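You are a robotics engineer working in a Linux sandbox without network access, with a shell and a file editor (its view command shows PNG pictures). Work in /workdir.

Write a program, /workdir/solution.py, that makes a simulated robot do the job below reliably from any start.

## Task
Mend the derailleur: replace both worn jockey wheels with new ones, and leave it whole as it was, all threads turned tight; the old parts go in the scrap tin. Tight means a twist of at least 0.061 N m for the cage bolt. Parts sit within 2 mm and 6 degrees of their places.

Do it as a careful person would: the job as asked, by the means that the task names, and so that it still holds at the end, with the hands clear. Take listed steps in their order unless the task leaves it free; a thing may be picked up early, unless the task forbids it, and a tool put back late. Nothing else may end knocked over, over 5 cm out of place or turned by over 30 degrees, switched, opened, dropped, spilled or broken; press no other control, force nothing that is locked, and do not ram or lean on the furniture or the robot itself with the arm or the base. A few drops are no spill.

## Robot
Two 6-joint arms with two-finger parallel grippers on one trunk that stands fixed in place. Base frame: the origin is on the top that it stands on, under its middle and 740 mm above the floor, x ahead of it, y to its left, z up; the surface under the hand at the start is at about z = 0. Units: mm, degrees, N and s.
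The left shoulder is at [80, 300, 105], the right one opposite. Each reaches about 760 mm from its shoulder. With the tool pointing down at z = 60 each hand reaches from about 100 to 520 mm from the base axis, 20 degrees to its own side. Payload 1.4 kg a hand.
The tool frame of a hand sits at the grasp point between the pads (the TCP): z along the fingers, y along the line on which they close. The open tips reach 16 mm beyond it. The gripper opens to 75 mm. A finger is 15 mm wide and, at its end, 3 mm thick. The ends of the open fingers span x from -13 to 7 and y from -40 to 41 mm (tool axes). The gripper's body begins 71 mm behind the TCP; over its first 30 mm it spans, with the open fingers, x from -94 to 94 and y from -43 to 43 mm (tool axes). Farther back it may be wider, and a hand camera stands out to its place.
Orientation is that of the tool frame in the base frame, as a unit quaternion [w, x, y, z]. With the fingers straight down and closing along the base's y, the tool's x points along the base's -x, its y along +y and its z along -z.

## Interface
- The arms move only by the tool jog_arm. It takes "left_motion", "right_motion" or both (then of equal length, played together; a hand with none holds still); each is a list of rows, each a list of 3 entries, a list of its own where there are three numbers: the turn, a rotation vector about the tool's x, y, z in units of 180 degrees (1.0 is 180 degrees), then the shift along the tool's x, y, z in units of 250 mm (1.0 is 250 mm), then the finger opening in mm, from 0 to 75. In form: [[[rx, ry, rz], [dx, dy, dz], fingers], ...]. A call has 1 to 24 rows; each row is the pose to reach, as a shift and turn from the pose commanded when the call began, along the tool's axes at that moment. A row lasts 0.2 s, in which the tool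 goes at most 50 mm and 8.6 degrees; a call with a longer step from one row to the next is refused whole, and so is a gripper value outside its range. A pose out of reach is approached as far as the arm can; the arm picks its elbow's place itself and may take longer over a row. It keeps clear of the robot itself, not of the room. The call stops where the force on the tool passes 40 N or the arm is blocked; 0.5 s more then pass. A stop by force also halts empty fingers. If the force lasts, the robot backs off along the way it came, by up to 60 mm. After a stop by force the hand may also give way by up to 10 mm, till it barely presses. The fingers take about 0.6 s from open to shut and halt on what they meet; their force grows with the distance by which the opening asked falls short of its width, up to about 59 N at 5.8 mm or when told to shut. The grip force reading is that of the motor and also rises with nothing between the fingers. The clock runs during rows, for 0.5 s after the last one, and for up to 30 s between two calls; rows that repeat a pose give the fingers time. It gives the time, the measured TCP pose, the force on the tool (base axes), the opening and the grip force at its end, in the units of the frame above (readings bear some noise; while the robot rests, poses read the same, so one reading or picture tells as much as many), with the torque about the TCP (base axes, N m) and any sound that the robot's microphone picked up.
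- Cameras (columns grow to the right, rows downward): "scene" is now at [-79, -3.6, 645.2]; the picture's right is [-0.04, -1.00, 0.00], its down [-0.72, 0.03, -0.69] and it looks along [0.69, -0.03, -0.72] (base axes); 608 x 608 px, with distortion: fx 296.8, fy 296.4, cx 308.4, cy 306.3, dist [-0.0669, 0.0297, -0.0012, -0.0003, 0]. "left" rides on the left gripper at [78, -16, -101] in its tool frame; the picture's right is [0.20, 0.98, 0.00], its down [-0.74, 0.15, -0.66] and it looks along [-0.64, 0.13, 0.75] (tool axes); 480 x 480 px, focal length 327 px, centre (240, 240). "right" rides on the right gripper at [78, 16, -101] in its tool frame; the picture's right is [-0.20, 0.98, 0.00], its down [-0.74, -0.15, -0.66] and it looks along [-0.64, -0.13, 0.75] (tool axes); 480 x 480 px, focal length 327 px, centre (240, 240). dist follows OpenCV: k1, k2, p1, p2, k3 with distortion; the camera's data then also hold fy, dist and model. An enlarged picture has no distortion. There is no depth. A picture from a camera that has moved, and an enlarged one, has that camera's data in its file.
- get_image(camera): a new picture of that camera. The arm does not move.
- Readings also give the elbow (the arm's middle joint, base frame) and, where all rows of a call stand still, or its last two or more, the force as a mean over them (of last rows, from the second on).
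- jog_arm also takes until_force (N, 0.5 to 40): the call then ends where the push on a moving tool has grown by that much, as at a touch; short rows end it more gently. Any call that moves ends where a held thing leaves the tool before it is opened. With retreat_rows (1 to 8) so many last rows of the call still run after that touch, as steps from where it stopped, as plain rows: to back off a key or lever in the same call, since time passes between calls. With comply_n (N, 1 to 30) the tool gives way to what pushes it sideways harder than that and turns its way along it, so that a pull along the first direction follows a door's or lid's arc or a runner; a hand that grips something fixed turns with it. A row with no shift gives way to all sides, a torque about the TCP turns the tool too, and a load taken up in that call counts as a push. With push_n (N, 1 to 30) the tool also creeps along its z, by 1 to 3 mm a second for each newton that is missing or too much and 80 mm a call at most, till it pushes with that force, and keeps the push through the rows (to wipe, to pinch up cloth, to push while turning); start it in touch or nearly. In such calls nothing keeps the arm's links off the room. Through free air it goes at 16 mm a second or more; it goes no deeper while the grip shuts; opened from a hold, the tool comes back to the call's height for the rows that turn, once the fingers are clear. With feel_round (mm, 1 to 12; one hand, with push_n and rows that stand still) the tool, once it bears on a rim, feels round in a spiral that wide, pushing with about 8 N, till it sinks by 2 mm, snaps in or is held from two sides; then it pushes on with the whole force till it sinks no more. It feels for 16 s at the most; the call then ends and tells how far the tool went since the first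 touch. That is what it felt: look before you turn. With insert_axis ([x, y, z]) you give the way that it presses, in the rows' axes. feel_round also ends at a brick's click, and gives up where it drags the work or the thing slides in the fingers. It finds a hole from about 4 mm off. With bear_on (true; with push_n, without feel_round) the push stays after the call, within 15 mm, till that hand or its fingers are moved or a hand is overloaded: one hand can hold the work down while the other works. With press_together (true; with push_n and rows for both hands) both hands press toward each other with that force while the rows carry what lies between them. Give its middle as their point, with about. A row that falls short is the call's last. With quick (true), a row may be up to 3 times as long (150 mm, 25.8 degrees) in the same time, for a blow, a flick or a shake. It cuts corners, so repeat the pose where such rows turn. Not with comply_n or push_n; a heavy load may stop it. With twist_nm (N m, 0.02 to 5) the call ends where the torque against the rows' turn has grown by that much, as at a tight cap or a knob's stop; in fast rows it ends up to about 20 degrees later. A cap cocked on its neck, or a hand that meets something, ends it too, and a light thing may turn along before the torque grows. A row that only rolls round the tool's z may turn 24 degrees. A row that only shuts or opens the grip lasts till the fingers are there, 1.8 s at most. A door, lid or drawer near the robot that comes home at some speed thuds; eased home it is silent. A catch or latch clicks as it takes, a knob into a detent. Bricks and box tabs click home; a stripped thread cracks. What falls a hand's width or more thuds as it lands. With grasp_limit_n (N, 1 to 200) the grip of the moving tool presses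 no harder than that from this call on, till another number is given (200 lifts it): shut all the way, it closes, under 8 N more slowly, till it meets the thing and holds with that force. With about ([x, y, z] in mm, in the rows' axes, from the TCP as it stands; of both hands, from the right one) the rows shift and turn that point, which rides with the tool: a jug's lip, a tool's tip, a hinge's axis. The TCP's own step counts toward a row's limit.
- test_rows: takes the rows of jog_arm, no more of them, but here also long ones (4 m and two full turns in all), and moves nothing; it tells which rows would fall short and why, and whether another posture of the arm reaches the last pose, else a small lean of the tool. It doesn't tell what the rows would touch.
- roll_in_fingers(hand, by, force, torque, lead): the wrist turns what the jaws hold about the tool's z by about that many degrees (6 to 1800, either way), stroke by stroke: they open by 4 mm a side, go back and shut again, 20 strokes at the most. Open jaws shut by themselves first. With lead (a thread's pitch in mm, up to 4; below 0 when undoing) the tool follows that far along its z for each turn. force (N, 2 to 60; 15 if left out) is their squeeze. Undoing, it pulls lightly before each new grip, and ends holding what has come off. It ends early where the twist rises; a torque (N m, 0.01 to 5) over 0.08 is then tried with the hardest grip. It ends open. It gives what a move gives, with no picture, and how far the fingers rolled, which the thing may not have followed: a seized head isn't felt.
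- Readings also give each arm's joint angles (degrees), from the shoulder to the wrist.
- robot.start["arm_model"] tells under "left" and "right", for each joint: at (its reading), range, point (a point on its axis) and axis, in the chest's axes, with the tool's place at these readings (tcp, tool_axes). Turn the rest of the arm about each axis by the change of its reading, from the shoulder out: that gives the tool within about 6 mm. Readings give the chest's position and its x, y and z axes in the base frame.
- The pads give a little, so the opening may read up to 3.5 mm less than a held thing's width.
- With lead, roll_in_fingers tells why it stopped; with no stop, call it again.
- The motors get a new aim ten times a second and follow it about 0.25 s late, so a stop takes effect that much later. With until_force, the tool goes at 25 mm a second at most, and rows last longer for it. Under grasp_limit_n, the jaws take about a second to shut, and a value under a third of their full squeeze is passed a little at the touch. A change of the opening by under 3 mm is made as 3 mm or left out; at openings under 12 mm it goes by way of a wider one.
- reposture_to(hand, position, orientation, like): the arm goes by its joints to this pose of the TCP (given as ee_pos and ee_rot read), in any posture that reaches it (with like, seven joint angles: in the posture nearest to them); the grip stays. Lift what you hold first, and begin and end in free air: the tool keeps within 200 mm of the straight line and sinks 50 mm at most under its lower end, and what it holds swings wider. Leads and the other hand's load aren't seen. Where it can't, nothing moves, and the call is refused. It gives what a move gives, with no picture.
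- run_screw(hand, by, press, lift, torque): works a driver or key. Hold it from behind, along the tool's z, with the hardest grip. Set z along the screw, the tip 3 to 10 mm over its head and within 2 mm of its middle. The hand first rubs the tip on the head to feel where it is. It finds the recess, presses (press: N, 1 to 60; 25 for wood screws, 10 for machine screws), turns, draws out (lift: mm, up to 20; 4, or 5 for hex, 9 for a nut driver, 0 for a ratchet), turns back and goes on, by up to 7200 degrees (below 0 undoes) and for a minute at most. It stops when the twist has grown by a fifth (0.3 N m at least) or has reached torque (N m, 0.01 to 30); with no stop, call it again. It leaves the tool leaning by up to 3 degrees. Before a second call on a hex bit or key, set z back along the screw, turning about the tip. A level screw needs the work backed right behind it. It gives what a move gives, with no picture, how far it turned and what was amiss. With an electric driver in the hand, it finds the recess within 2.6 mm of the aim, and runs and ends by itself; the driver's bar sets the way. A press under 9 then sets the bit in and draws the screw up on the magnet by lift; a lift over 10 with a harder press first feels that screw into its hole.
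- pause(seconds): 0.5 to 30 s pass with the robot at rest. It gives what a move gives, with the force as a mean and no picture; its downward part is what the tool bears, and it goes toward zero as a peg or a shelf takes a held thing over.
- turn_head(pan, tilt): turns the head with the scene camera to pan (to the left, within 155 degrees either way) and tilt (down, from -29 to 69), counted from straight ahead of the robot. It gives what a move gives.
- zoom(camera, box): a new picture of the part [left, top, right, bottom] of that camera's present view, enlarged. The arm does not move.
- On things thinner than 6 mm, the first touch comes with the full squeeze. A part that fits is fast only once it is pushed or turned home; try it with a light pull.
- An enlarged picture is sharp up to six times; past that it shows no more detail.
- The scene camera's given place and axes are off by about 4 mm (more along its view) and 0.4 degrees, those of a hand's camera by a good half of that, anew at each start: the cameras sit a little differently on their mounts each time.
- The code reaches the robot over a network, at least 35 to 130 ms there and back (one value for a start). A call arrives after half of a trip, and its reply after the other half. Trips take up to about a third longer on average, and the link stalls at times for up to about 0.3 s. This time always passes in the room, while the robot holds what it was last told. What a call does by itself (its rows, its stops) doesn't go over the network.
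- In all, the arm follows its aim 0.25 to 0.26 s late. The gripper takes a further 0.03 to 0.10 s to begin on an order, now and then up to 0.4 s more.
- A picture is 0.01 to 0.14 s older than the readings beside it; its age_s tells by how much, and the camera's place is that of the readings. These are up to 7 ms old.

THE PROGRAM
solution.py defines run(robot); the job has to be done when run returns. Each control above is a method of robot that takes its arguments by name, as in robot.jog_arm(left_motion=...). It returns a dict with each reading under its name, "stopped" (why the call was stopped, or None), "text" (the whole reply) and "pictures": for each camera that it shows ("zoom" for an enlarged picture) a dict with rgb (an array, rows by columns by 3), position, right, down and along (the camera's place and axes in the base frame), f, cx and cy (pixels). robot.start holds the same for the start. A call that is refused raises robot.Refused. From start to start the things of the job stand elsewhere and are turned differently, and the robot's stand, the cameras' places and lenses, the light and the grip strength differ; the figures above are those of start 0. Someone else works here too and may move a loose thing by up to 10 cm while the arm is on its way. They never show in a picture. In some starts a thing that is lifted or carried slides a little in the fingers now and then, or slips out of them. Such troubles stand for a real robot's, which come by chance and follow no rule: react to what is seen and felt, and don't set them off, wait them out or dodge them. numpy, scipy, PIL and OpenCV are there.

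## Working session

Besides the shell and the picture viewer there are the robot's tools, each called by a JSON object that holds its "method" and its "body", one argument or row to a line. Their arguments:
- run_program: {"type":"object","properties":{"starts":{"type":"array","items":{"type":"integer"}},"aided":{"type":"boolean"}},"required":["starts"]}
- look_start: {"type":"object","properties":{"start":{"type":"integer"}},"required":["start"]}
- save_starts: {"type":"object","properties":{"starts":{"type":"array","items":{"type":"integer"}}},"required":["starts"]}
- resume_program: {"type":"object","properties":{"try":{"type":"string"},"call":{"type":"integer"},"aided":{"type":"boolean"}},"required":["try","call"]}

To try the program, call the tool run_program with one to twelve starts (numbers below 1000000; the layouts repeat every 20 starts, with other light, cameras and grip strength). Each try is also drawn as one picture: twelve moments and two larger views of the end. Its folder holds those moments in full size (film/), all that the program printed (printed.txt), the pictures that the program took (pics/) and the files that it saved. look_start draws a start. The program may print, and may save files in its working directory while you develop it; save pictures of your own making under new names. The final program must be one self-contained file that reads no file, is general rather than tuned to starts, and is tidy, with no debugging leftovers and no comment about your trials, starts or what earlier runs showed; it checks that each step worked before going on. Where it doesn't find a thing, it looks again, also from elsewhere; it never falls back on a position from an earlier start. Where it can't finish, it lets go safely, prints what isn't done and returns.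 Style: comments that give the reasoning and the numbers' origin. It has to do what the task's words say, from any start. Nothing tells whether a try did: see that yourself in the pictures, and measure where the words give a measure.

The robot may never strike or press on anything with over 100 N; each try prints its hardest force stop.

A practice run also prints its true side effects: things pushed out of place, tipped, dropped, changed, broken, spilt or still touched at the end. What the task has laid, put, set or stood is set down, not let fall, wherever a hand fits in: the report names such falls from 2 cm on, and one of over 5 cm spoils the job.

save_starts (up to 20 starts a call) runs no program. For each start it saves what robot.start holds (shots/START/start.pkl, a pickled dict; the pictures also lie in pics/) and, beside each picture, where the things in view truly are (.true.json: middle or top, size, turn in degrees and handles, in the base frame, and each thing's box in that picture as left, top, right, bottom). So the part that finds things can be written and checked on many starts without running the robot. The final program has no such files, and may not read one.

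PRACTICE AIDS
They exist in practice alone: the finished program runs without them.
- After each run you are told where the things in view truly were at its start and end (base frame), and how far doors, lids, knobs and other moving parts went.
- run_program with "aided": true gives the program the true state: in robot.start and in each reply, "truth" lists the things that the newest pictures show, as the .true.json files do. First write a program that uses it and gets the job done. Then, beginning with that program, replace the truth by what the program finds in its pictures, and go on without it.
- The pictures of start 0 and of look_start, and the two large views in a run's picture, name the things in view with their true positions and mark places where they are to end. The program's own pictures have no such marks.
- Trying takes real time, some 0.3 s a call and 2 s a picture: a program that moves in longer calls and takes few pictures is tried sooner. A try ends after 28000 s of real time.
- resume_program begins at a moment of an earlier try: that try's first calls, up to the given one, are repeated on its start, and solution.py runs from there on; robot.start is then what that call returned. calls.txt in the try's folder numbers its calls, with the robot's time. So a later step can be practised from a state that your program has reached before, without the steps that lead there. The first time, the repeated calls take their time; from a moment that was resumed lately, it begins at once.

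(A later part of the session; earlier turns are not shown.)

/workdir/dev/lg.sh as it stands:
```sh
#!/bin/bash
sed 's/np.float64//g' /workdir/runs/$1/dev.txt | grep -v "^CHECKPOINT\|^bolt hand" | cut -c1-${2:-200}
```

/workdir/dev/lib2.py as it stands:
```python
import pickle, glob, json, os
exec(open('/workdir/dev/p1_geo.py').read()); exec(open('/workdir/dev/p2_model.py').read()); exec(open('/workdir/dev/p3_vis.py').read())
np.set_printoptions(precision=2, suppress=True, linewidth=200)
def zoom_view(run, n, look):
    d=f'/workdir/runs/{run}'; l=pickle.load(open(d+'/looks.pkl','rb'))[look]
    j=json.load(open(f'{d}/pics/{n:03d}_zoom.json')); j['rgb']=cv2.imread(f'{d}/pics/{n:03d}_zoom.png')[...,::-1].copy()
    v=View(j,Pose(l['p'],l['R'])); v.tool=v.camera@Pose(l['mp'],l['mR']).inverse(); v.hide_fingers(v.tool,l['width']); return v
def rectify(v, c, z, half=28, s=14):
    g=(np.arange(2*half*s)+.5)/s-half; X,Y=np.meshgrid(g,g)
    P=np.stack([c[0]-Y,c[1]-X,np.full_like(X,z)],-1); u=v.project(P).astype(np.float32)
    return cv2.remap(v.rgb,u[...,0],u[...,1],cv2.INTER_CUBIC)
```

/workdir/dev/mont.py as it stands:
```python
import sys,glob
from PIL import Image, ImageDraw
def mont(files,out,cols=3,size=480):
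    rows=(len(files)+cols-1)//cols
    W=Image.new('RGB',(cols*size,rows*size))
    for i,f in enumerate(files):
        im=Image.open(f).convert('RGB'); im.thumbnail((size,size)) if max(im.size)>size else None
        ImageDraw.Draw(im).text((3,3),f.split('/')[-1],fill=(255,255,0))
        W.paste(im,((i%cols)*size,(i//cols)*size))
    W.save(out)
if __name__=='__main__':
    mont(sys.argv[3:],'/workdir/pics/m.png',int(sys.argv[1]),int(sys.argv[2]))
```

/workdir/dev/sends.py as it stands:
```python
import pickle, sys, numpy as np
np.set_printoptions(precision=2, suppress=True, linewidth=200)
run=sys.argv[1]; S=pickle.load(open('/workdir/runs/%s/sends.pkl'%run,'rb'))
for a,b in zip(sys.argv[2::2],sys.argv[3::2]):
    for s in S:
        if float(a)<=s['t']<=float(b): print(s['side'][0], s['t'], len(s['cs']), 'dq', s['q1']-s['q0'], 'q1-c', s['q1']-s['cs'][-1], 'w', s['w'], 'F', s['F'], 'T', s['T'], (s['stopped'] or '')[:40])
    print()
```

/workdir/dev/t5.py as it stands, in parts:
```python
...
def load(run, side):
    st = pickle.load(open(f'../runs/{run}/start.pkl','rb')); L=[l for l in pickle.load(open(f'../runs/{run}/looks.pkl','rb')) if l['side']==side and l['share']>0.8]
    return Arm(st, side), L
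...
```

```bash
cd /workdir/dev; python3 sends.py 032_start38 603 626; python3 sends.py 032_start32 672 724;  python3 sends.py 032_start33 855 878
```

```text
r 603.2 6 dq [ 0.17 -0.05 -0.8   0.94  0.09  0.13] q1-c [ 0.17  0.03  0.12 -0.07  0.09  0.13] w 62.4 F [0.2 1.  0.6] T [0.02, 0.04, 0.02] 
r 606.7 14 dq [ 12.74  32.13 -51.69  13.85  -0.53  36.71] q1-c [ 0.3   0.07 -0.15 -0.08  0.44  0.25] w 62.4 F [-1.8 -5.1 -1.5] T [0.0, -0.06, 0.01] 
r 609.0 8 dq [-0.16  3.63 -0.09 -0.12 -0.1  -0.11] q1-c [-0.03 -0.38  0.37 -0.09  0.03 -0.02] w 62.4 F [-3.1 -6.8 -1.7] T [0.05, 0.0, 0.04] 
r 612.3 8 dq [ 0.32  2.59 -0.9  -0.05  0.08  0.24] q1-c [ 0.02  0.16 -0.32  0.11  0.03  0.15] w 62.4 F [4.1 8.4 2.1] T [-0.06, 0.0, -0.01] 
r 614.3 7 dq [ 0.04 -0.22  2.56 -1.83  0.03 -0.19] q1-c [ 0.04 -0.19  0.38 -0.1   0.03 -0.09] w 62.4 F [-1.5 -3.6 -2.3] T [-0.02, -0.01, -0.02] 
r 615.9 4 dq [ 0.02 -0.31 -0.02  0.14 -0.09  0.07] q1-c [ 0.02 -0.2  -0.02  0.14 -0.09  0.07] w 62.4 F [-2.9 -6.2 -1.4] T [0.03, 0.0, -0.05] 
r 617.5 4 dq [-0.09  0.25 -0.73  0.29 -0.13 -0.08] q1-c [-0.09  0.04 -0.73  0.29 -0.13 -0.08] w 62.4 F [1.6 6.9 1.8] T [-0.05, -0.01, -0.04] 
r 618.9 4 dq [-0.05  0.18  0.26  0.07  0.04 -0.05] q1-c [-0.05 -0.2   0.26  0.07  0.04 -0.05] w 62.4 F [ -4.3 -10.9  -3.4] T [0.05, 0.04, -0.04] 
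r 620.8 2 dq [ 0.05  0.28 -1.31  0.71  0.08  0.05] q1-c [-0.    0.09 -1.05  0.78  0.12 -0.01] w 46.6 F [-1.  -5.6 -1.5] T [0.06, -0.03, -0.02] 
r 624.0 9 dq [-0.19 -1.28  0.05  0.22 -0.09  0.02] q1-c [-0.13  0.57 -0.31  0.03 -0.    0.09] w 46.6 F [3.3 8.7 1.2] T [-0.02, 0.02, -0.06] 

r 674.8 16 dq [ 23.61  29.29 -47.59  13.27   0.4  -50.87] q1-c [-0.01 -0.23  0.5  -0.04  0.14 -0.07] w 62.4 F [-1.6 -3.2 -1.6] T [0.01, 0.0, -0.01] 
r 677.2 8 dq [-0.02  4.06 -1.67  0.24 -0.23  0.02] q1-c [-0.02 -0.22 -0.52  0.34  0.1  -0.02] w 62.4 F [-3.1 -7.8 -2.8] T [0.02, -0.01, 0.01] 
r 680.3 8 dq [ 0.08  2.9  -1.48  0.24  0.06  0.22] q1-c [ 0.05  0.22 -1.13  0.53  0.24  0.18] w 62.4 F [2.7 6.4 2.5] T [-0.07, 0.05, 0.06] 
r 682.2 6 dq [-0.28  0.08  1.76 -0.58 -0.18 -0.44] q1-c [-0.24  0.31  0.63 -0.1   0.05 -0.29] w 62.4 F [-2.5 -7.7 -2.7] T [0.04, -0.04, -0.01] 
r 683.6 4 dq [-0.05 -0.93  0.48 -0.66 -0.55 -0.02] q1-c [-0.05 -0.24  0.48 -0.34  0.16 -0.02] w 62.4 F [-0.6  0.3  0. ] T [-0.01, -0.01, -0.02] 
r 685.6 7 dq [ 0.13  0.43  2.29 -1.65  0.22  0.21] q1-c [-0.15  0.29  0.41  0.02 -0.22 -0.08] w 62.4 F [-2.7 -5.3 -1.8] T [0.03, 0.02, -0.01] 
r 687.1 4 dq [-0.07 -0.71  0.48 -0.8  -0.38  0.01] q1-c [-0.07 -0.15  0.48 -0.53 -0.15  0.01] w 62.4 F [1.1 5.7 1.5] T [0.01, 0.0, -0.02] 
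r 688.5 4 dq [ 0.25  0.88 -1.39  1.16  0.62  0.12] q1-c [-0.02  0.29 -0.18  0.14 -0.06 -0.13] w 62.4 F [-1.2 -3.8 -1.2] T [0.01, 0.01, 0.0] 
r 689.9 4 dq [-0.14 -0.35  0.97 -0.29 -0.16 -0.04] q1-c [-0.14 -0.15  0.97 -0.29 -0.16 -0.04] w 62.4 F [ 0.2  0.9 -1. ] T [-0.01, -0.02, 0.0] 
r 691.3 4 dq [ 0.02 -0.73  1.25 -1.25 -0.25  0.03] q1-c [ 0.02 -0.32  1.25 -0.86 -0.04  0.03] w 62.4 F [2.5 7.1 1.1] T [0.0, 0.02, -0.02] 
r 692.6 4 dq [ 0.16  0.6  -3.06  2.16  0.4   0.15] q1-c [ 0.02 -0.19 -1.01  0.75 -0.08  0.02] w 62.4 F [-3.3 -8.3 -1.8] T [0.01, 0.01, -0.02] 
r 694.0 2 dq [-0.11  0.19 -0.43  0.21 -0.23 -0.05] q1-c [-0.09  0.02 -1.38  0.9  -0.32 -0.03] w 74.4 F [-0.3 -0.2  1.3] T [0.0, 0.02, 0.01] 
r 697.1 11 dq [-0.12 -5.77 -0.38  1.22  0.28 -0.11] q1-c [-0.15  0.21 -0.2  -0.06 -0.   -0.11] w 74.4 F [2.6 6.9 2.4] T [-0.04, -0.04, -0.04] 
r 703.3 15 dq [-23.59 -29.77  48.7  -13.09  -0.08  50.84] q1-c [-0.22  0.29 -0.38  0.22 -0.09 -0.22] w 62.4 F [1.  1.5 0.6] T [0.0, 0.0, -0.01] 
r 705.0 6 dq [ 0.02 -0.1   1.26 -1.64  0.06  0.13] q1-c [-0.18  0.07 -0.33 -0.09 -0.03 -0.07] w 62.4 F [1.5 2.8 1.4] T [-0.02, 0.05, -0.07] 
r 709.9 6 dq [-0.12  0.08 -1.79  1.52 -0.05 -0.08] q1-c [-0.12  0.17 -0.72  0.36 -0.05 -0.08] w 62.4 F [-1.2 -1.  -0.5] T [0.02, -0.01, -0.02] 
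r 713.9 16 dq [ 23.76  29.84 -47.31  13.08   0.33 -50.76] q1-c [ 0.08  0.48  0.18 -0.22  0.01  0.03] w 62.4 F [3.8 7.3 1.8] T [-0.07, -0.01, -0.03] 
r 715.9 7 dq [-0.07  3.78 -1.25  0.26 -0.02  0.05] q1-c [ 0.03 -0.01 -0.02 -0.07  0.19  0.1 ] w 62.4 F [2.2 6.9 2. ] T [-0.05, 0.02, 0.02] 
r 718.8 7 dq [-0.02  2.02 -0.18 -0.38 -0.07  0.3 ] q1-c [ 0.01 -0.29  0.49 -0.4   0.08  0.21] w 62.4 F [1.8 5.5 0.8] T [-0.03, 0.01, -0.02] 
r 720.8 7 dq [ 0.04 -0.45  3.22 -2.3   0.05 -0.22] q1-c [ 0.04 -0.29  0.75 -0.32  0.13 -0.03] w 62.4 F [-1.3 -4.3 -1.8] T [0.0, -0.01, 0.03] 
r 722.8 2 dq [ 0.03 -0.06 -0.62  0.23  0.04  0.07] q1-c [ 0.05 -0.26 -0.12  0.02  0.08 -0.11] w 47.2 F [1.4 5.4 2.8] T [-0.08, 0.04, -0.03] 

r 857.4 6 dq [-0.06 -0.06 -1.44  1.64 -0.09  0.03] q1-c [-0.06  0.05 -0.08  0.16 -0.09  0.03] w 62.2 F [-1.8 -2.1 -1.9] T [-0.03, -0.06, -0.01] 
r 862.6 21 dq [ 20.52  28.68 -47.67  12.57   0.58 -89.74] q1-c [ 0.04 -0.4   0.02 -0.09  0.28  0.09] w 62.2 F [2.3 8.4 3. ] T [-0.04, 0.05, 0.01] 
r 864.8 8 dq [-0.13  4.98 -2.05  0.69 -0.51 -0.48] q1-c [-0.08  0.51 -0.99  0.47 -0.02 -0.38] w 62.2 F [-0.6 -0.7 -0.5] T [-0.01, -0.03, 0.06] 
r 867.6 7 dq [ 0.18  1.98 -0.45 -0.3   0.11  0.21] q1-c [ 0.07 -0.22  0.16 -0.11  0.15 -0.08] w 62.2 F [2.2 8.1 1.9] T [-0.04, 0.03, 0.0] 
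r 869.8 8 dq [-0.08 -0.25  3.32 -2.6  -0.07  0.03] q1-c [-0.08 -0.    0.48 -0.32  0.07 -0.08] w 62.2 F [-0.8 -4.2 -0.5] T [0.03, -0.03, -0.02] 
r 871.3 4 dq [ 0.04  0.36 -0.92  0.45  0.08  0.26] q1-c [ 0.1  -0.18  0.51 -0.25  0.08  0.12] w 62.2 F [ -1.8 -10.3  -3.6] T [0.05, -0.05, -0.06] 
r 873.3 2 dq [-0.06 -0.02 -0.55  0.11 -0.04 -0.06] q1-c [ 0.04 -0.19 -0.12 -0.13  0.04  0.07] w 45.8 F [-1.6 -2.6 -0.2] T [0.01, 0.02, 0.01] 
r 876.4 9 dq [ 0.07  0.35 -4.19  3.43  0.13  0.22] q1-c [ 0.07 -0.05 -0.44  0.36  0.13  0.22] w 45.8 F [-0.3  0.5  0. ] T [-0.02, 0.0, 0.01] 
```

```bash
cd /workdir/dev; cat > t34.py <<'E'
import pickle, numpy as np, glob
np.set_printoptions(precision=1, suppress=True, linewidth=200)
# how the elbow behaves in small nudges, by elbow angle
rows=[]
for run in sorted(glob.glob('/workdir/runs/032_*')):
    S=pickle.load(open(run+'/sends.pkl','rb'))
    for s in S:
        if len(s['cs'])<=4 and np.abs(s['cs'][:,2]-s['c0'][2]).max()<0.3 and not s['opt']:
            rows.append((s['q0'][2], s['q1'][2]-s['q0'][2], s['q0'][1]))
rows=np.array(rows)
for a in range(0,160,10):
    m=(rows[:,0]>=a)&(rows[:,0]<a+10)
    if m.any(): print(a, m.sum(), 'elbow drift rms %.2f max %.2f'%(np.sqrt((rows[m,1]**2).mean()), np.abs(rows[m,1]).max()), 'shoulder', rows[m,2].mean().round())
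S=pickle.load(open('/workdir/runs/032_start38/sends.pkl','rb'))
print([s['q1'] for s in S if 612<s['t']<616])
import pickle
st=pickle.load(open('/workdir/shots/0/start.pkl','rb')); print(st['arm_model']['right'])
E
python3 t34.py
```

```text
30 4 elbow drift rms 0.64 max 0.97 shoulder 57.0
40 3 elbow drift rms 0.64 max 0.96 shoulder 52.0
50 43 elbow drift rms 0.26 max 0.79 shoulder 46.0
60 71 elbow drift rms 0.22 max 0.52 shoulder 38.0
70 113 elbow drift rms 0.18 max 0.60 shoulder 32.0
80 400 elbow drift rms 0.14 max 0.63 shoulder 22.0
90 276 elbow drift rms 0.16 max 0.76 shoulder 17.0
100 295 elbow drift rms 0.12 max 0.40 shoulder 11.0
110 87 elbow drift rms 0.10 max 0.43 shoulder 3.0
120 55 elbow drift rms 0.11 max 0.33 shoulder -4.0
130 24 elbow drift rms 0.12 max 0.29 shoulder -12.0
140 3 elbow drift rms 0.08 max 0.14 shoulder -25.0
[array([68.8, 56.9, 36.7, 81. , 89.6, 49.1]), array([68.9, 56.7, 39.2, 79.2, 89.6, 49. ]), array([69. , 56.7, 38.6, 79.6, 89.8, 49. ])]
{'at': [0.47, 26.25, 0.0, 73.48, 81.6, 89.67, 0.44], 'range': [[-148.0, 173.0], [-88.0, 118.0], [0.0, 0.0], [2.0, 175.0], [-88.0, 88.0], [2.0, 178.0], [-118.0, 118.0]], 'point': [[60.0, -300.0, -40.9], [80.0, -299.8, 0.0], [80.0, -299.8, 0.0], [196.7, -298.8, 236.8], [448.3, -296.8, 254.6], [486.1, -296.5, 179.7], [445.8, -296.6, 145.3]], 'axis': [[0.0, 0.0, 1.0], [-0.0083, 1.0, 0.0], [0.0, 0.0, 0.0], [-0.0083, 1.0, 0.0], [-0.0083, 1.0, 0.0], [-0.9997, -0.0083, 0.023], [-0.0231, 0.0057, -0.9997]], 'slides': [False, False, False, False, False, False, False], 'tcp': [398.8, -295.9, 15.4], 'tool_axes': [[-0.9997, -0.0006, 0.0231], [-0.0004, 1.0, 0.0057], [-0.0231, 0.0057, -0.9997]]}
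```

```bash
cd /workdir; cat runs/032_*/dev.txt | grep "^  fit" | sed 's/\[.*//' | awk '{n=$3; for(i=4;i<NF-1;i++) n=n" "$i; gsub(/right |left /,"",n); gsub(/ [01]$/,"",n); a[n]=a[n]" "$NF} END{for(k in a) print k":"a[k]}' | while IFS=: read k v; do echo "$k: n=$(echo $v | wc -w) lowest $(echo $v | tr ' ' '\n' | sort -n | head -8 | tr '\n' ' ') median $(echo $v | tr ' ' '\n' | sort -n | awk '{a[NR]=$1} END{print a[int(NR/2)+1]}')"; done; grep -h "^  look\|TROUBLE" runs/032_*/dev.txt | cut -c1-160
```

```text
new wheel: n=37 lowest 0.58 0.64 0.85 0.86 0.87 0.87 0.88 0.88  median 0.9
worn wheel: n=12 lowest 0.45 0.46 0.46 0.47 0.48 0.49 0.5 0.51  median 0.5
held cage plate: n=14 lowest 0.59 0.66 0.69 0.7 0.71 0.73 0.74 0.74  median 0.74
board: n=17 lowest 0.78 0.8 0.8 0.8 0.82 0.82 0.83 0.83  median 0.83
held worn wheel: n=12 lowest 0.21 0.22 0.25 0.31 0.31 0.36 0.36 0.43  median 0.36
cage plate: n=36 lowest 0.61 0.63 0.63 0.64 0.64 0.64 0.65 0.65  median 0.69
held cage bolt: n=65 lowest 0.75 0.85 0.88 0.88 0.89 0.9 0.91 0.92  median 1.0
hole: n=229 lowest 0.38 0.54 0.58 0.59 0.63 0.64 0.66 0.67  median 0.88
post: n=25 lowest 0.81 0.84 0.84 0.84 0.85 0.88 0.9 0.95  median 0.99
held new wheel: n=27 lowest 0.69 0.76 0.8 0.81 0.81 0.82 0.85 0.86  median 0.87
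  look 42 right t 517.5 fit 25 0.93 tip [  20.84 -215.42   29.38] surprise [ 0.05 -0.56 -0.13] yaw 0.2 tilt 0.7 chi -1
TROUBLE the left cage bolt does not go into its place [736, 1246.9]
  look 91 right t 1013.5 fit 101 0.53 tip [ -94.08 -101.07   47.79] surprise [ 0.29  0.04 -0.04] yaw 46.6 tilt 0.2 chi -10
  look 94 right t 1025.0 fit 90 0.52 tip [ -93.79 -101.29   27.79] surprise [0.1  0.15 0.02] yaw 46.4 tilt 0.3 chi -3
  look 105 right t 1235.8 fit 132 0.64 tip [-41.08  33.88  59.08] surprise [-1.87 -0.59 -0.51] yaw 144.3 tilt 0.3 chi 27
  look 103 right t 1130.2 fit 94 0.54 tip [ -95.01 -130.13   28.44] surprise [-0.04 -0.41 -0.05] yaw 50.0 tilt 0.3 chi -4
TROUBLE the left cage bolt does not go into its place [931, 1530.4]
TROUBLE the cage plate is not on its posts [104, 248.1]
TROUBLE the left cage bolt is not between the fingers [130, 305.6]
TROUBLE the left cage bolt is not between the fingers [144, 332.0]
TROUBLE the left cage bolt is not between the fingers [171, 378.9]
TROUBLE the fingers do not get down beside the left new wheel [361, 692.6]
  look 104 right t 1134.9 fit 92 0.56 tip [ -92.44 -100.67   42.91] surprise [ 2.01 -0.6  -3.13] yaw 47.4 tilt 0.1 chi 89
  look 106 right t 1140.8 fit 83 0.53 tip [ -94.05 -101.33   28.47] surprise [-0.03  1.14 -0.33] yaw 47.3 tilt 0.4 chi -19
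  look 107 right t 1152.1 fit 189 0.83 tip [-44.85  35.59  87.31] surprise [-3.87  1.18  3.96] yaw 146.6 tilt 0.9 chi 44
TROUBLE the left cage bolt is not between the fingers [119, 293.5]
```

```bash
cd /workdir; for s in 21 26 32 33 38; do echo "== $s"; dev/lg.sh 032_start$s 150 | awk '/^STEP 11/,/^STEP 13/' | grep -v "choose\|  tin\|DONE\|stroke" | head -40; done
```

```text
== 21
STEP 11 starting the right cage bolt [480, 894.5]
holds right cage bolt [ 0.12  0.   24.05] r t 912.4 tip [ -94.71 -129.14   28.05] yaw 42.0 tilt 0.1 w 6.9 grip 41.9 F [0.6 0.5 0.3] T [-0.03, 0.03, -0
  fit 48 held right cage bolt 21 1.0 [ -96.54 -131.22   30.79] yaw -0.1 tilt 0.4 moved [-0.44 -0.39 -0.01] [-0. -0.  0.]
  fit 49 hole 0 48 0.84 [-39.05  -0.83  58.  ] yaw -0.2 tilt 0.0 moved [0.36 0.11 0.  ] [-0.  0. -0.]
  fit 50 held right cage bolt 20 0.95 [-38.79 -38.84  69.62] yaw 94.8 tilt 0.4 moved [-0.01  0.02  0.  ] [-0.  0.  0.]
   hop right cage bolt [0. 0.] [-0.38 -0.08 -3.05] F 1 t 935
  home right cage bolt [ 0.03 -0.38  0.34]
  fit 51 hole 0 17 0.85 [-39.64  -0.99  58.  ] yaw -0.2 tilt 0.0 moved [-0.23 -0.05 -0.  ] [ 0. -0.  0.]
  fit 52 hole 0 17 0.81 [-39.72  -1.59  58.  ] yaw -0.2 tilt 0.0 moved [-0.31 -0.65 -0.  ] [ 0. -0.  0.]
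STEP 12 starting the left cage bolt [532, 1003.0]
  look 91 right t 1013.5 fit 101 0.53 tip [ -94.08 -101.07   47.79] surprise [ 0.29  0.04 -0.04] yaw 46.6 tilt 0.2 chi -10
  look 94 right t 1025.0 fit 90 0.52 tip [ -93.79 -101.29   27.79] surprise [0.1  0.15 0.02] yaw 46.4 tilt 0.3 chi -3
holds left cage bolt [ 0.48  0.   23.77] r t 1025.0 tip [ -93.88 -101.43   27.77] yaw 46.4 tilt 0.3 w 6.9 grip 42.5 F [ 0.3  0.6 -0.6] T [0.01, -0.01,
  fit 53 held left cage bolt 20 1.0 [ -93.73 -102.21   32.22] yaw -0.1 tilt 0.0 moved [0.31 0.34 0.03] [-0. -0. -0.]
  fit 54 hole 1 49 0.73 [-40.05  -0.82  58.  ] yaw -0.2 tilt 0.0 moved [-0.64  0.12  0.  ] [ 0. -0.  0.]
  fit 55 held left cage bolt 19 0.95 [-39.51  35.06  70.84] yaw 97.7 tilt 0.2 moved [0.   0.02 0.02] [ 0. -0. -0.]
   hop left cage bolt [0. 0.] [ 0.14  0.85 -1.56] F 1 t 1045
   hop left cage bolt [0. 0.] [-0.1   1.03 -1.32] F -0 t 1053
   hop left cage bolt [0. 0.] [ 0.21  0.53 -1.13] F 1 t 1057
  fit 56 held left cage bolt 18 0.9 [-38.6   32.01  67.41] yaw 97.7 tilt 0.5 moved [-0.07  0.08  0.03] [ 0. -0.  0.]
   hop left cage bolt [0.7 0. ] [ 0.27  0.84 -2.56] F 1 t 1070
  home left cage bolt [ 0.44 -0.71  0.64]
  fit 57 hole 1 16 0.89 [-40.25  -0.29  58.  ] yaw -0.2 tilt 0.0 moved [-0.83  0.65  0.  ] [0. 0. 0.]
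  fit 58 hole 1 23 1.0 [-40.22  -0.13  58.  ] yaw -0.2 tilt 0.0 moved [-0.81  0.81  0.  ] [-0.  0. -0.]
STEP 13 tightening the left cage bolt [612, 1152.0]
== 26
STEP 11 starting the right cage bolt [659, 1116.0]
  look 103 right t 1130.2 fit 94 0.54 tip [ -95.01 -130.13   28.44] surprise [-0.04 -0.41 -0.05] yaw 50.0 tilt 0.3 chi -4
holds right cage bolt [-0.53  0.   24.49] r t 1130.2 tip [ -94.97 -129.72   28.5 ] yaw 50.0 tilt 0.3 w 6.6 grip 41.7 F [1.3 1.7 0.4] T [-0.07, 0.05, -
  fit 56 held right cage bolt 18 1.0 [ -94.73 -129.91   30.99] yaw 0.0 tilt 0.1 moved [0.73 0.65 0.15] [ 0.  0. -0.]
  fit 57 hole 0 51 0.86 [-40.04  -0.16  58.  ] yaw -0.9 tilt 0.0 moved [ 0.46 -0.11 -0.  ] [ 0. -0.  0.]
  fit 58 held right cage bolt 18 1.0 [-43.03 -36.1   68.89] yaw 92.8 tilt 0.2 moved [-0.16 -0.08 -0.1 ] [ 0. -0. -0.]
   hop right cage bolt [0. 0.] [ 0.96  0.21 -2.67] F 1 t 1153
  home right cage bolt [ 0.43 -0.08  0.68]
  fit 59 hole 0 20 0.74 [-39.7   -0.03  58.  ] yaw -0.9 tilt 0.0 moved [ 0.79  0.02 -0.  ] [ 0. -0.  0.]
  fit 60 hole 0 19 0.66 [-39.8   0.1  58. ] yaw -0.9 tilt 0.0 moved [0.69 0.16 0.  ] [-0.  0.  0.]
STEP 12 starting the left cage bolt [712, 1225.3]
holds left cage bolt [ 0.95  0.   25.25] l t 1256.5 tip [ -94.89 -101.9    29.26] yaw -62.5 tilt 0.6 w 5.9 grip 49.8 F [ 0.7 -0.2 -0.3] T [0.0, -0.01,
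  fit 61 held left cage bolt 21 1.0 [ -94.93 -102.27   31.61] yaw -0.1 tilt 0.3 moved [ 0.35 -0.77  0.03] [ 0. -0.  0.]
  fit 62 hole 1 63 0.9 [-40.5    0.46  58.  ] yaw -0.9 tilt 0.0 moved [-0.    0.51  0.  ] [-0.  0.  0.]
  fit 63 held left cage bolt 21 1.0 [-39.83  34.87  71.68] yaw 110.2 tilt 0.2 moved [ 0.02  0.   -0.01] [-0. -0. -0.]
   hop left cage bolt [0. 0.] [ 0.43 -0.01 -2.23] F 1 t 1278
  home left cage bolt [-1.38 -1.67  1.74]
   hop left cage bolt [0. 0.] [-0.66 -0.15 -1.86] F 1 t 1283
   hop left cage bolt [0. 0.] [-0.53  0.04 -1.78] F 1 t 1290
  fit 64 held left cage bolt 20 1.0 [-39.55  36.3   66.98] yaw 110.4 tilt 0.6 moved [-0.24 -0.45 -0.1 ] [0. 0. 0.]
   hop left cage bolt [0.7 0. ] [ 0.31 -0.02 -0.84] F 2 t 1301
   hop left cage bolt [0.22 0.67] [ 0.5   0.74 -0.92] F 2 t 1308
   hop left cage bolt [-0.57  0.41] [ 0.33  0.64 -0.61] F 3 t 1315
   hop left cage bolt [-0.57 -0.41] [ 0.21  0.46 -0.51] F 0 t 1322
   hop left cage bolt [ 0.22 -0.67] [ 0.7  -0.4  -0.81] F 2 t 1329
  fit 65 held left cage bolt 23 1.0 [-40.8   35.97  65.45] yaw 110.4 tilt 1.0 moved [-0.43 -0.58 -0.1 ] [0. 0. 0.]
   hop left cage bolt [0. 0.] [ 0.21 -0.39 -1.24] F 1 t 1341
   hop left cage bolt [0. 0.] [ 0.54  0.17 -1.06] F 1 t 1348
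  fit 66 held left cage bolt 25 1.0 [-39.8   34.79  70.66] yaw 110.2 tilt 0.4 moved [-0.66 -0.55 -0.03] [-0. -0. -0.]
   hop left cage bolt [1.3 0. ] [ 0.19 -0.35 -1.04] F 1 t 1364
   hop left cage bolt [0.92 0.92] [ 0.12  0.38 -1.43] F 3 t 1371
   hop left cage bolt [0.  1.3] [-0.26  0.64 -0.97] F 2 t 1378
   hop left cage bolt [-0.92  0.92] [-0.71  0.48 -1.34] F 1 t 1385
   hop left cage bolt [-1.3  0. ] [-0.55 -0.16 -0.89] F 2 t 1392
   hop left cage bolt [-0.92 -0.92] [-0.5  -0.34 -0.86] F 1 t 1399
   hop left cage bolt [-0.  -1.3] [ 0.04 -0.43 -1.21] F 2 t 1406
   hop left cage bolt [ 0.92 -0.92] [-0.09 -0.52 -1.08] F 0 t 1413
  fit 67 held left cage bolt 22 0.88 [-39.98  36.81  66.23] yaw 110.5 tilt 0.8 moved [-0.11  0.01  0.07] [-0. -0.  0.]
   hop left cage bolt [0.7 0. ] [ 0.09  0.11 -1.15] F 1 t 1427
   hop left cage bolt [0.22 0.67] [ 0.17  0.1  -1.26] F 1 t 1435
== 32
STEP 11 starting the right cage bolt [449, 815.7]
holds right cage bolt [ 0.02  0.   25.14] r t 836.9 tip [ -95.18 -128.41   29.14] yaw 21.9 tilt 0.3 w 6.4 grip 46.8 F [0.7 0.6 0.6] T [-0.07, -0.05, -
  fit 49 held right cage bolt 20 1.0 [ -96.24 -128.66   32.09] yaw 0.1 tilt 0.2 moved [-0.12 -0.3   0.12] [0. 0. 0.]
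  fit 50 hole 0 62 0.94 [-39.2    0.12  58.  ] yaw 0.2 tilt 0.0 moved [0.31 0.3  0.  ] [-0.  0. -0.]
  fit 51 held right cage bolt 18 0.95 [-38.4  -34.08  70.6 ] yaw 103.2 tilt 0.3 moved [-0.01  0.02  0.01] [ 0. -0. -0.]
   hop right cage bolt [0. 0.] [-0.39 -0.27 -3.14] F 0 t 857
  home right cage bolt [-0.16  0.06  0.1 ]
  fit 52 hole 0 35 0.95 [-40.26  -0.09  58.  ] yaw 0.2 tilt 0.0 moved [-0.76  0.1   0.  ] [-0.  0.  0.]
  fit 53 hole 0 24 0.89 [-40.47   0.61  58.  ] yaw 0.2 tilt 0.0 moved [-0.96  0.79 -0.  ] [-0.  0. -0.]
STEP 12 starting the left cage bolt [497, 918.8]
holds left cage bolt [ 0.68  0.   25.5 ] r t 937.3 tip [ -94.58 -100.31   29.5 ] yaw 29.2 tilt 0.5 w 6.4 grip 40.2 F [-0.6 -2.3  0. ] T [0.05, 0.0, -0
  fit 54 held left cage bolt 21 1.0 [-94.3  -99.75  32.19] yaw 0.1 tilt 0.2 moved [ 0.04  0.22 -0.06] [-0. -0. -0.]
  fit 55 hole 1 59 0.81 [-39.72   0.76  58.  ] yaw 0.2 tilt 0.0 moved [-0.21  0.94 -0.  ] [-0. -0. -0.]
  fit 56 held left cage bolt 21 1.0 [-40.12  36.69  70.33] yaw 106.2 tilt 0.3 moved [-0.    0.01  0.  ] [-0.  0.  0.]
   hop left cage bolt [0. 0.] [-0.52 -0.03 -2.55] F 1 t 959
  home left cage bolt [-0.26 -0.4   0.19]
  fit 57 hole 1 29 0.72 [-40.13   0.61  58.  ] yaw 0.2 tilt 0.0 moved [-0.62  0.8  -0.  ] [-0. -0. -0.]
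  fit 58 hole 1 30 0.75 [-40.12   0.91  58.  ] yaw 0.2 tilt 0.0 moved [-0.61  1.09 -0.  ] [-0. -0. -0.]
STEP 13 tightening the left cage bolt [543, 1016.8]
== 33
STEP 11 starting the right cage bolt [617, 1018.8]
holds right cage bolt [-0.4   0.   25.75] r t 1037.7 tip [ -94.96 -129.73   29.75] yaw 41.1 tilt 0.3 w 6.0 grip 47.9 F [ 1.   1.3 -0.3] T [0.01, 0.0, 
  fit 56 held right cage bolt 23 1.0 [ -95.84 -130.85   31.52] yaw 0.1 tilt 0.2 moved [-0.65 -0.7   0.01] [0. 0. 0.]
  fit 57 hole 0 49 0.78 [-39.36  -1.51  58.  ] yaw 0.2 tilt 0.0 moved [-0.01  0.08  0.  ] [-0. -0.  0.]
  fit 58 held right cage bolt 21 0.91 [-41.57 -40.48  68.94] yaw 96.5 tilt 0.5 moved [-0.03  0.01 -0.  ] [-0.  0. -0.]
   hop right cage bolt [0. 0.] [ 0.55  0.83 -3.08] F 1 t 1061
  home right cage bolt [-0.47  0.66  0.6 ]
  fit 59 hole 0 22 0.71 [-39.73  -0.94  58.  ] yaw 0.2 tilt 0.0 moved [-0.38  0.64  0.  ] [0. 0. 0.]
  fit 60 hole 0 23 0.88 [-39.69  -1.35  58.  ] yaw 0.2 tilt 0.0 moved [-0.34  0.24  0.  ] [ 0. -0.  0.]
STEP 12 starting the left cage bolt [670, 1124.5]
  look 104 right t 1134.9 fit 92 0.56 tip [ -92.44 -100.67   42.91] surprise [ 2.01 -0.6  -3.13] yaw 47.4 tilt 0.1 chi 89
  look 106 right t 1140.8 fit 83 0.53 tip [ -94.05 -101.33   28.47] surprise [-0.03  1.14 -0.33] yaw 47.3 tilt 0.4 chi -19
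holds left cage bolt [-0.41  0.   24.78] r t 1140.8 tip [ -94.01 -102.46   28.79] yaw 47.3 tilt 0.4 w 6.0 grip 49.9 F [1.6 0.9 0.7] T [-0.03, -0.03, 0
  fit 61 held left cage bolt 19 1.0 [ -94.24 -103.92   31.76] yaw 0.0 tilt 0.2 moved [ 0.08 -0.03  0.05] [-0.  0. -0.]
  look 107 right t 1152.1 fit 189 0.83 tip [-44.85  35.59  87.31] surprise [-3.87  1.18  3.96] yaw 146.6 tilt 0.9 chi 44
  fit 62 hole 1 70 0.88 [-39.49  -0.26  58.  ] yaw 0.2 tilt 0.0 moved [-0.14  1.32  0.  ] [ 0.  0. -0.]
  fit 63 held left cage bolt 18 0.95 [-40.91  35.58  69.76] yaw 99.0 tilt 0.3 moved [-0.03  0.01  0.01] [ 0. -0. -0.]
   hop left cage bolt [0. 0.] [ 0.4   0.74 -1.65] F 1 t 1166
   hop left cage bolt [0. 0.] [-0.52  0.59 -1.62] F 1 t 1174
   hop left cage bolt [0. 0.] [-0.13  0.84 -2.  ] F 3 t 1177
  home left cage bolt [0.19 0.29 1.52]
  fit 64 held left cage bolt 15 0.88 [-38.56  35.74  70.64] yaw 98.9 tilt 0.2 moved [-0.47  0.27  0.  ] [ 0. -0.  0.]
   hop left cage bolt [0.7 0. ] [ 0.02  1.15 -0.33] F 3 t 1190
   hop left cage bolt [0.22 0.67] [-0.36  1.29 -0.35] F 1 t 1197
   hop left cage bolt [-0.57  0.41] [-0.18  1.15 -0.14] F 2 t 1204
   hop left cage bolt [-0.57 -0.41] [-0.64  1.12 -0.07] F 2 t 1211
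   hop left cage bolt [ 0.22 -0.67] [ 0.22  0.29 -0.33] F 1 t 1218
  fit 65 held left cage bolt 21 1.0 [-39.39  31.45  63.11] yaw 98.8 tilt 1.1 moved [ 1.3  -1.23 -0.27] [ 0. -0. -0.]
   hop left cage bolt [0. 0.] [0.76 0.81 2.42] F 3 t 1230
   hop left cage bolt [0. 0.] [0.16 0.96 2.48] F 3 t 1237
  fit 66 held left cage bolt 20 0.95 [-41.45  36.76  69.83] yaw 98.9 tilt 0.1 moved [-1.38  1.03  0.14] [-0.  0.  0.]
   hop left cage bolt [1.3 0. ] [ 0.4  -0.2  -2.98] F 1 t 1250
  home left cage bolt [ 0.48 -0.94  0.29]
  fit 67 hole 1 18 0.86 [-39.92  -0.33  58.  ] yaw 0.2 tilt 0.0 moved [-0.57  1.25  0.  ] [ 0.  0. -0.]
  fit 68 hole 1 27 0.96 [-40.39  -0.22  58.  ] yaw 0.2 tilt 0.0 moved [-1.04  1.37  0.  ] [ 0.  0. -0.]
STEP 13 tightening the left cage bolt [789, 1314.0]
== 38
STEP 11 starting the right cage bolt [516, 919.8]
holds right cage bolt [ 0.95  0.   25.09] r t 934.3 tip [ -93.97 -128.64   29.1 ] yaw 53.2 tilt 0.4 w 6.1 grip 49.1 F [ 0.4 -0.5 -0.1] T [0.01, -0.01,
  fit 51 held right cage bolt 23 1.0 [ -94.93 -129.62   31.79] yaw -0.1 tilt 0.0 moved [-0.21 -0.3  -0.01] [ 0. -0. -0.]
  fit 52 hole 0 44 0.71 [-38.99  -0.09  58.  ] yaw -0.2 tilt 0.0 moved [0.45 0.   0.  ] [-0. -0. -0.]
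  fit 53 held right cage bolt 22 0.96 [-38.91 -35.92  70.54] yaw 91.9 tilt 0.3 moved [-0.02  0.03  0.01] [ 0. -0. -0.]
   hop right cage bolt [0. 0.] [-0.79 -0.18 -2.77] F 0 t 953
  home right cage bolt [0.16 0.02 0.59]
  fit 54 hole 0 25 0.96 [-39.36   0.19  58.  ] yaw -0.2 tilt 0.0 moved [0.08 0.29 0.  ] [-0.  0.  0.]
  fit 55 hole 0 20 0.8 [-39.2   -0.65  58.  ] yaw -0.2 tilt 0.0 moved [ 0.23 -0.55  0.  ] [0. 0. 0.]
STEP 12 starting the left cage bolt [562, 1015.4]
holds left cage bolt [-0.56  0.   24.43] r t 1032.5 tip [ -94.7  -101.85   28.43] yaw 57.2 tilt 0.1 w 7.0 grip 45.3 F [ 0.   0.2 -0.1] T [0.01, -0.04,
  fit 56 held left cage bolt 19 1.0 [ -93.83 -101.9    32.29] yaw 0.0 tilt 0.1 moved [-0.24 -0.33 -0.01] [-0. -0.  0.]
  fit 57 hole 1 52 0.84 [-39.52   0.03  58.  ] yaw -0.2 tilt 0.0 moved [-0.08  0.13  0.  ] [-0.  0. -0.]
  fit 58 held left cage bolt 18 1.0 [-37.03  35.91  70.18] yaw 93.9 tilt 0.2 moved [-0.03  0.03  0.01] [-0.  0.  0.]
   hop left cage bolt [0. 0.] [-1.24 -0.31 -2.82] F 0 t 1054
  home left cage bolt [ 0.55 -0.85  0.15]
  fit 59 hole 1 20 1.0 [-39.62  -0.17  58.  ] yaw -0.2 tilt 0.0 moved [-0.18 -0.07  0.  ] [-0.  0. -0.]
  fit 60 hole 1 24 0.89 [-40.05   0.29  58.  ] yaw -0.2 tilt 0.0 moved [-0.61  0.39  0.  ] [-0.  0. -0.]
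STEP 13 tightening the left cage bolt [616, 1122.0]
```

```bash
cd /workdir; ls runs/032_start33/ | grep -v "^fit" | head -30; ls runs/032_start21 | grep look; python3 dev/mont.py 2 800 runs/032_start21/look091.jpg runs/032_start21/look094.jpg runs/032_start33/look104.jpg runs/032_start33/look106.jpg
```

```text
calls.txt
ck_0.pkl
ck_1.pkl
ck_10.pkl
ck_11.pkl
ck_12.pkl
ck_13.pkl
ck_14.pkl
ck_2.pkl
ck_3.pkl
ck_4.pkl
ck_5.pkl
ck_6.pkl
ck_7.pkl
ck_8.pkl
ck_9.pkl
dev.txt
film.png
look104.jpg
look106.jpg
look107.jpg
looks.pkl
printed.txt
sends.pkl
solution.py
look091.jpg
look094.jpg
look105.jpg
looks.pkl
```

View /workdir/pics/m.png

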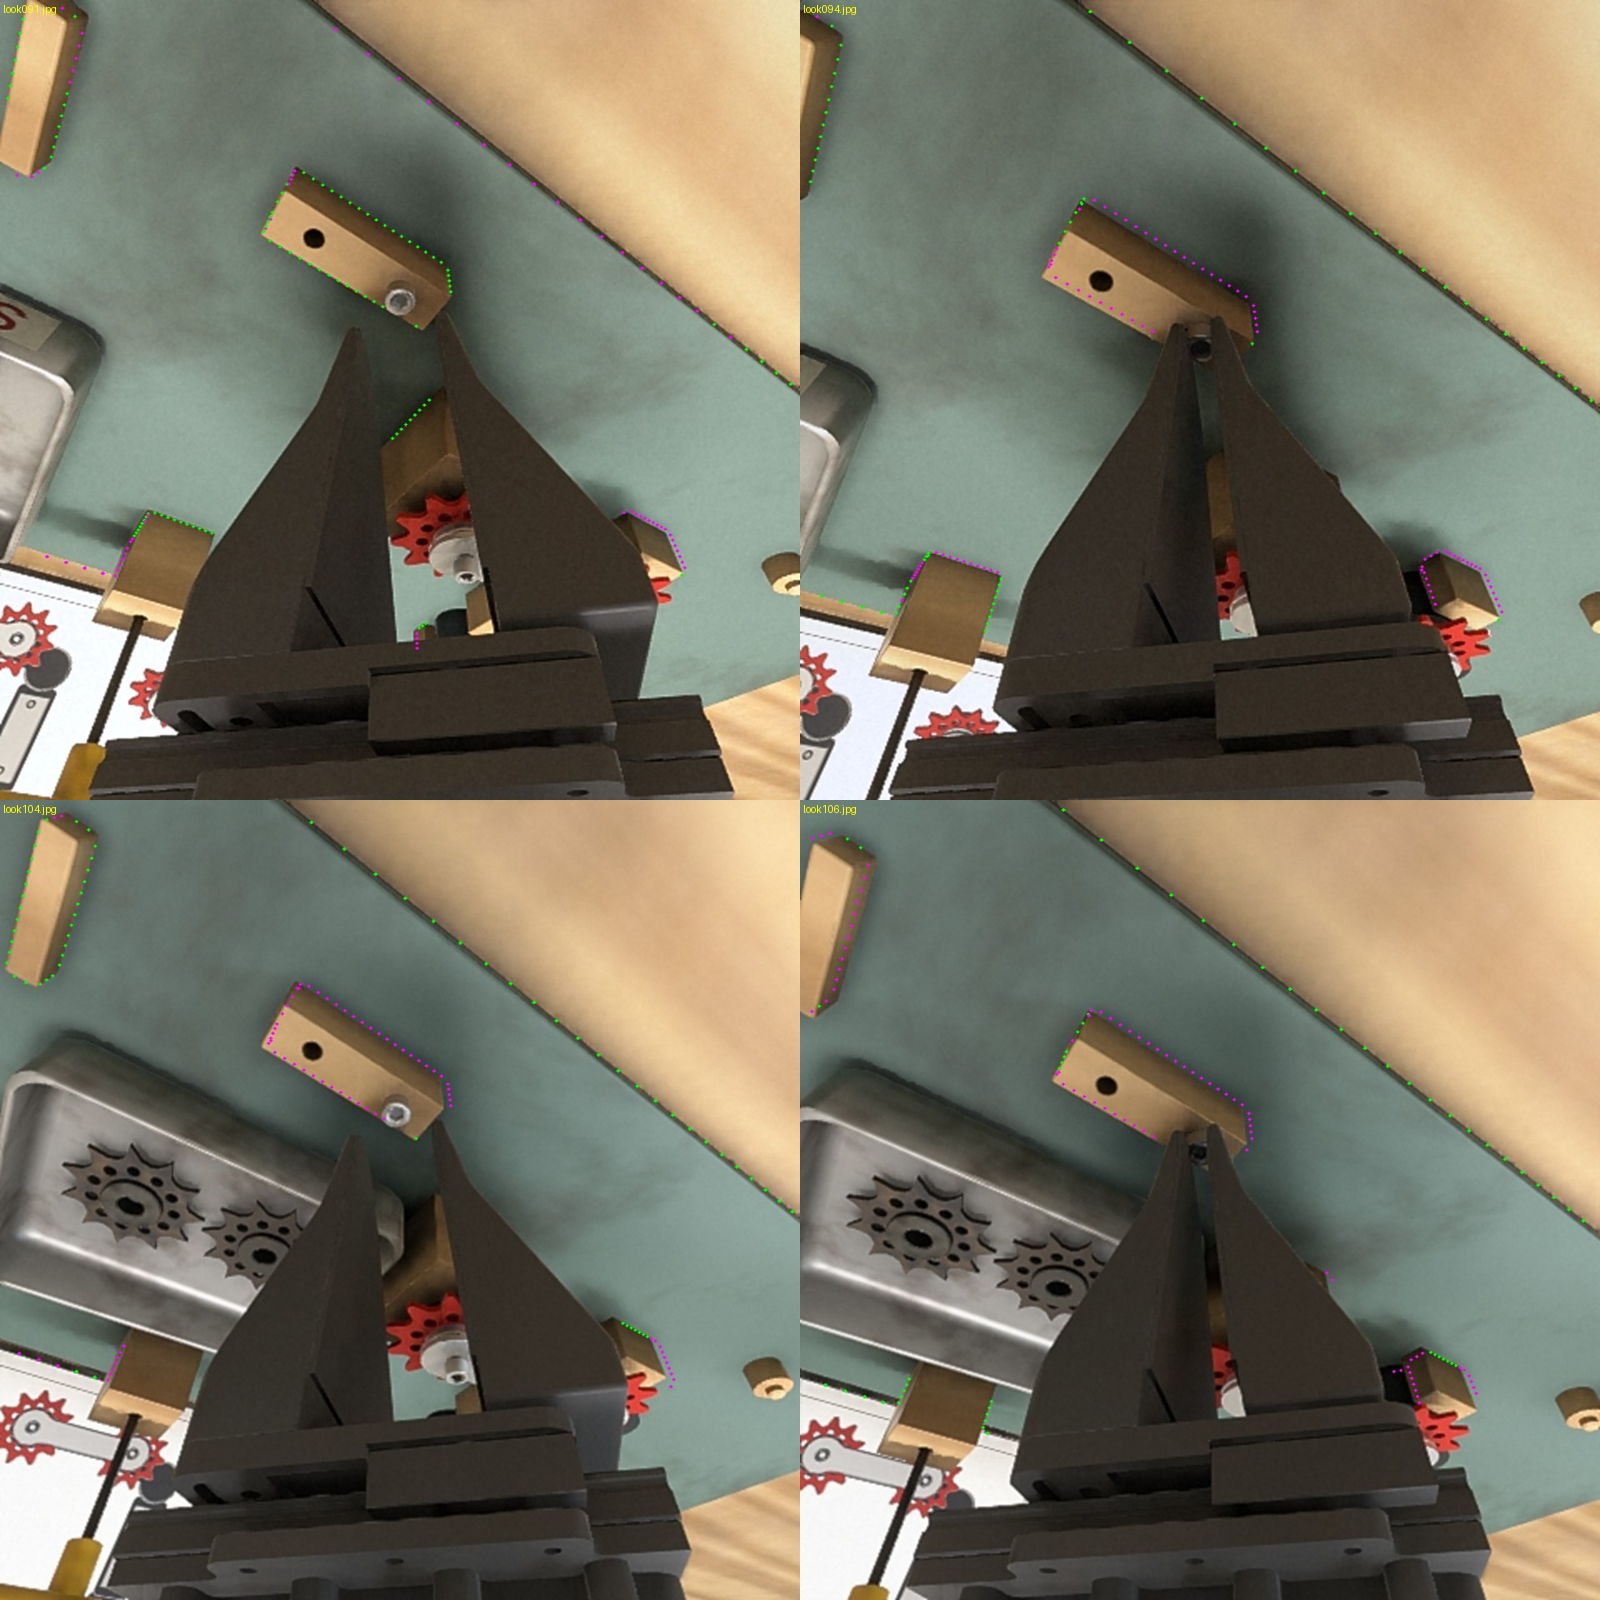

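```bash
cd /workdir/dev; cat lib3.py; cat > t35.py <<'E'
from lib3 import *
L=pickle.load(open('/workdir/runs/032_start21/looks.pkl','rb'))
l=L[91]; im=cv2.imdecode(l['rgb'],1)
a=cv2.resize(im[60:180,250:370],None,fx=6,fy=6,interpolation=cv2.INTER_CUBIC)
l=L[40]; im=cv2.imdecode(l['rgb'],1); print(l['p'], l['f'], l['centre'])
b=cv2.resize(im,(720,720),interpolation=cv2.INTER_CUBIC)
cv2.imwrite('/workdir/pics/m.png',np.hstack([a,b])[...,::-1])
for r in (20,21,26,27,32,33,34,38):
    L=pickle.load(open('/workdir/runs/032_start%d/looks.pkl'%r,'rb')); print(r,len(L),{(l['side'],l['f'],tuple(l['centre'])) for l in L})
E
python3 t35.py
```

```text
exec(open('/workdir/dev/lib2.py').read())
exec(open('/workdir/dev/p4_hand.py').read())
def shot(s):
    st=pickle.load(open(f'/workdir/shots/{s}/start.pkl','rb')); p=dict(st['pictures']['scene']); j=json.load(open(f'/workdir/shots/{s}/pics/000_scene.json'))
    K=np.array([[p['f'],0,p['cx']-.5],[0,j.get('fy',p['f']),p['cy']-.5],[0,0,1]]); K2=K.copy(); K2[1,1]=p['f']
    p['rgb']=cv2.undistort(p['rgb'],K,np.array(j['dist']),None,K2)
    T=json.load(open(f'/workdir/shots/{s}/pics/000_scene.true.json'))['things']
    return p,T
def fit_view(run, n):
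    f=pickle.load(open(f'/workdir/runs/{run}/fits.pkl','rb'))[n]
    rgb=cv2.imdecode(f['rgb'],-1)
    v=View(dict(rgb=rgb,f=f['f'],cx=f['centre'][0]+.5,cy=f['centre'][1]+.5),Pose(f['cp'],f['cR']),f['ratio'])
    v.hidden=np.unpackbits(f['hidden'])[:v.hidden.size].reshape(v.hidden.shape)>0
    return v,Pose(f['p'],f['R']),(Pose(f['gp'],f['gR']) if f['gp'] is not None else None)
def draw(view, fits, name):
    im = cv2.resize(view.rgb, None, fx=2, fy=2, interpolation=cv2.INTER_CUBIC)
    for fit in fits:
        if hasattr(fit, 'pixels'):
            for u, g in zip(fit.pixels, fit.agree):
                cv2.circle(im, tuple(int(v) for v in np.round((u * 2 + .5) * 16)), 22, (0, 255, 0) if g else (255, 0, 255), -1, cv2.LINE_AA, 4)
    cv2.imwrite(name, im[..., ::-1])
def look_views(run):
    d=f'/workdir/runs/{run}'; L=pickle.load(open(d+'/looks.pkl','rb')); st=pickle.load(open('/workdir/shots/0/start.pkl','rb'))
    fs=sorted(f for f in glob.glob(d+'/pics/*.png') if f.endswith(('_left.png','_right.png')))
    J=[json.load(open(f[:-4]+'.json')) for f in fs]; out=[]
    for l in L:
        if 'rgb' in l: rgb=cv2.imdecode(l['rgb'],-1)
        else:
            c=(Arm(st,l['side']).forward(l['q'])[0]@nominal_mount(l['side'])).p
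            k=int(np.argmin([norm(c-j['position']) for j in J])); rgb=cv2.imread(fs[k])[...,::-1].copy()
        v=View(dict(rgb=rgb,f=l['f'],cx=l['centre'][0]+.5,cy=l['centre'][1]+.5),Pose(l['p'],l['R']))
        v.tool=v.camera@Pose(l['mp'],l['mR']).inverse(); v.hide_fingers(v.tool,l['width']); v.l=l; out.append(v)
    return out
[-54.48 -78.74 165.85] 327.4 [239.5 239.5]
20 132 {('left', 327.4, (np.float64(239.5), np.float64(239.5))), ('right', 327.4, (np.float64(239.5), np.float64(239.5)))}
21 113 {('left', 327.4, (np.float64(239.5), np.float64(239.5))), ('right', 327.4, (np.float64(239.5), np.float64(239.5)))}
26 145 {('left', 327.4, (np.float64(239.5), np.float64(239.5))), ('right', 327.4, (np.float64(239.5), np.float64(239.5)))}
27 18 {('left', 327.4, (np.float64(239.5), np.float64(239.5))), ('right', 327.4, (np.float64(239.5), np.float64(239.5)))}
32 109 {('left', 327.4, (np.float64(239.5), np.float64(239.5))), ('right', 327.4, (np.float64(239.5), np.float64(239.5)))}
33 129 {('left', 327.4, (np.float64(239.5), np.float64(239.5))), ('right', 327.4, (np.float64(239.5), np.float64(239.5)))}
34 15 {('left', 327.4, (np.float64(239.5), np.float64(239.5))), ('right', 327.4, (np.float64(239.5), np.float64(239.5)))}
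38 112 {('left', 327.4, (np.float64(239.5), np.float64(239.5))), ('right', 327.4, (np.float64(239.5), np.float64(239.5)))}
```

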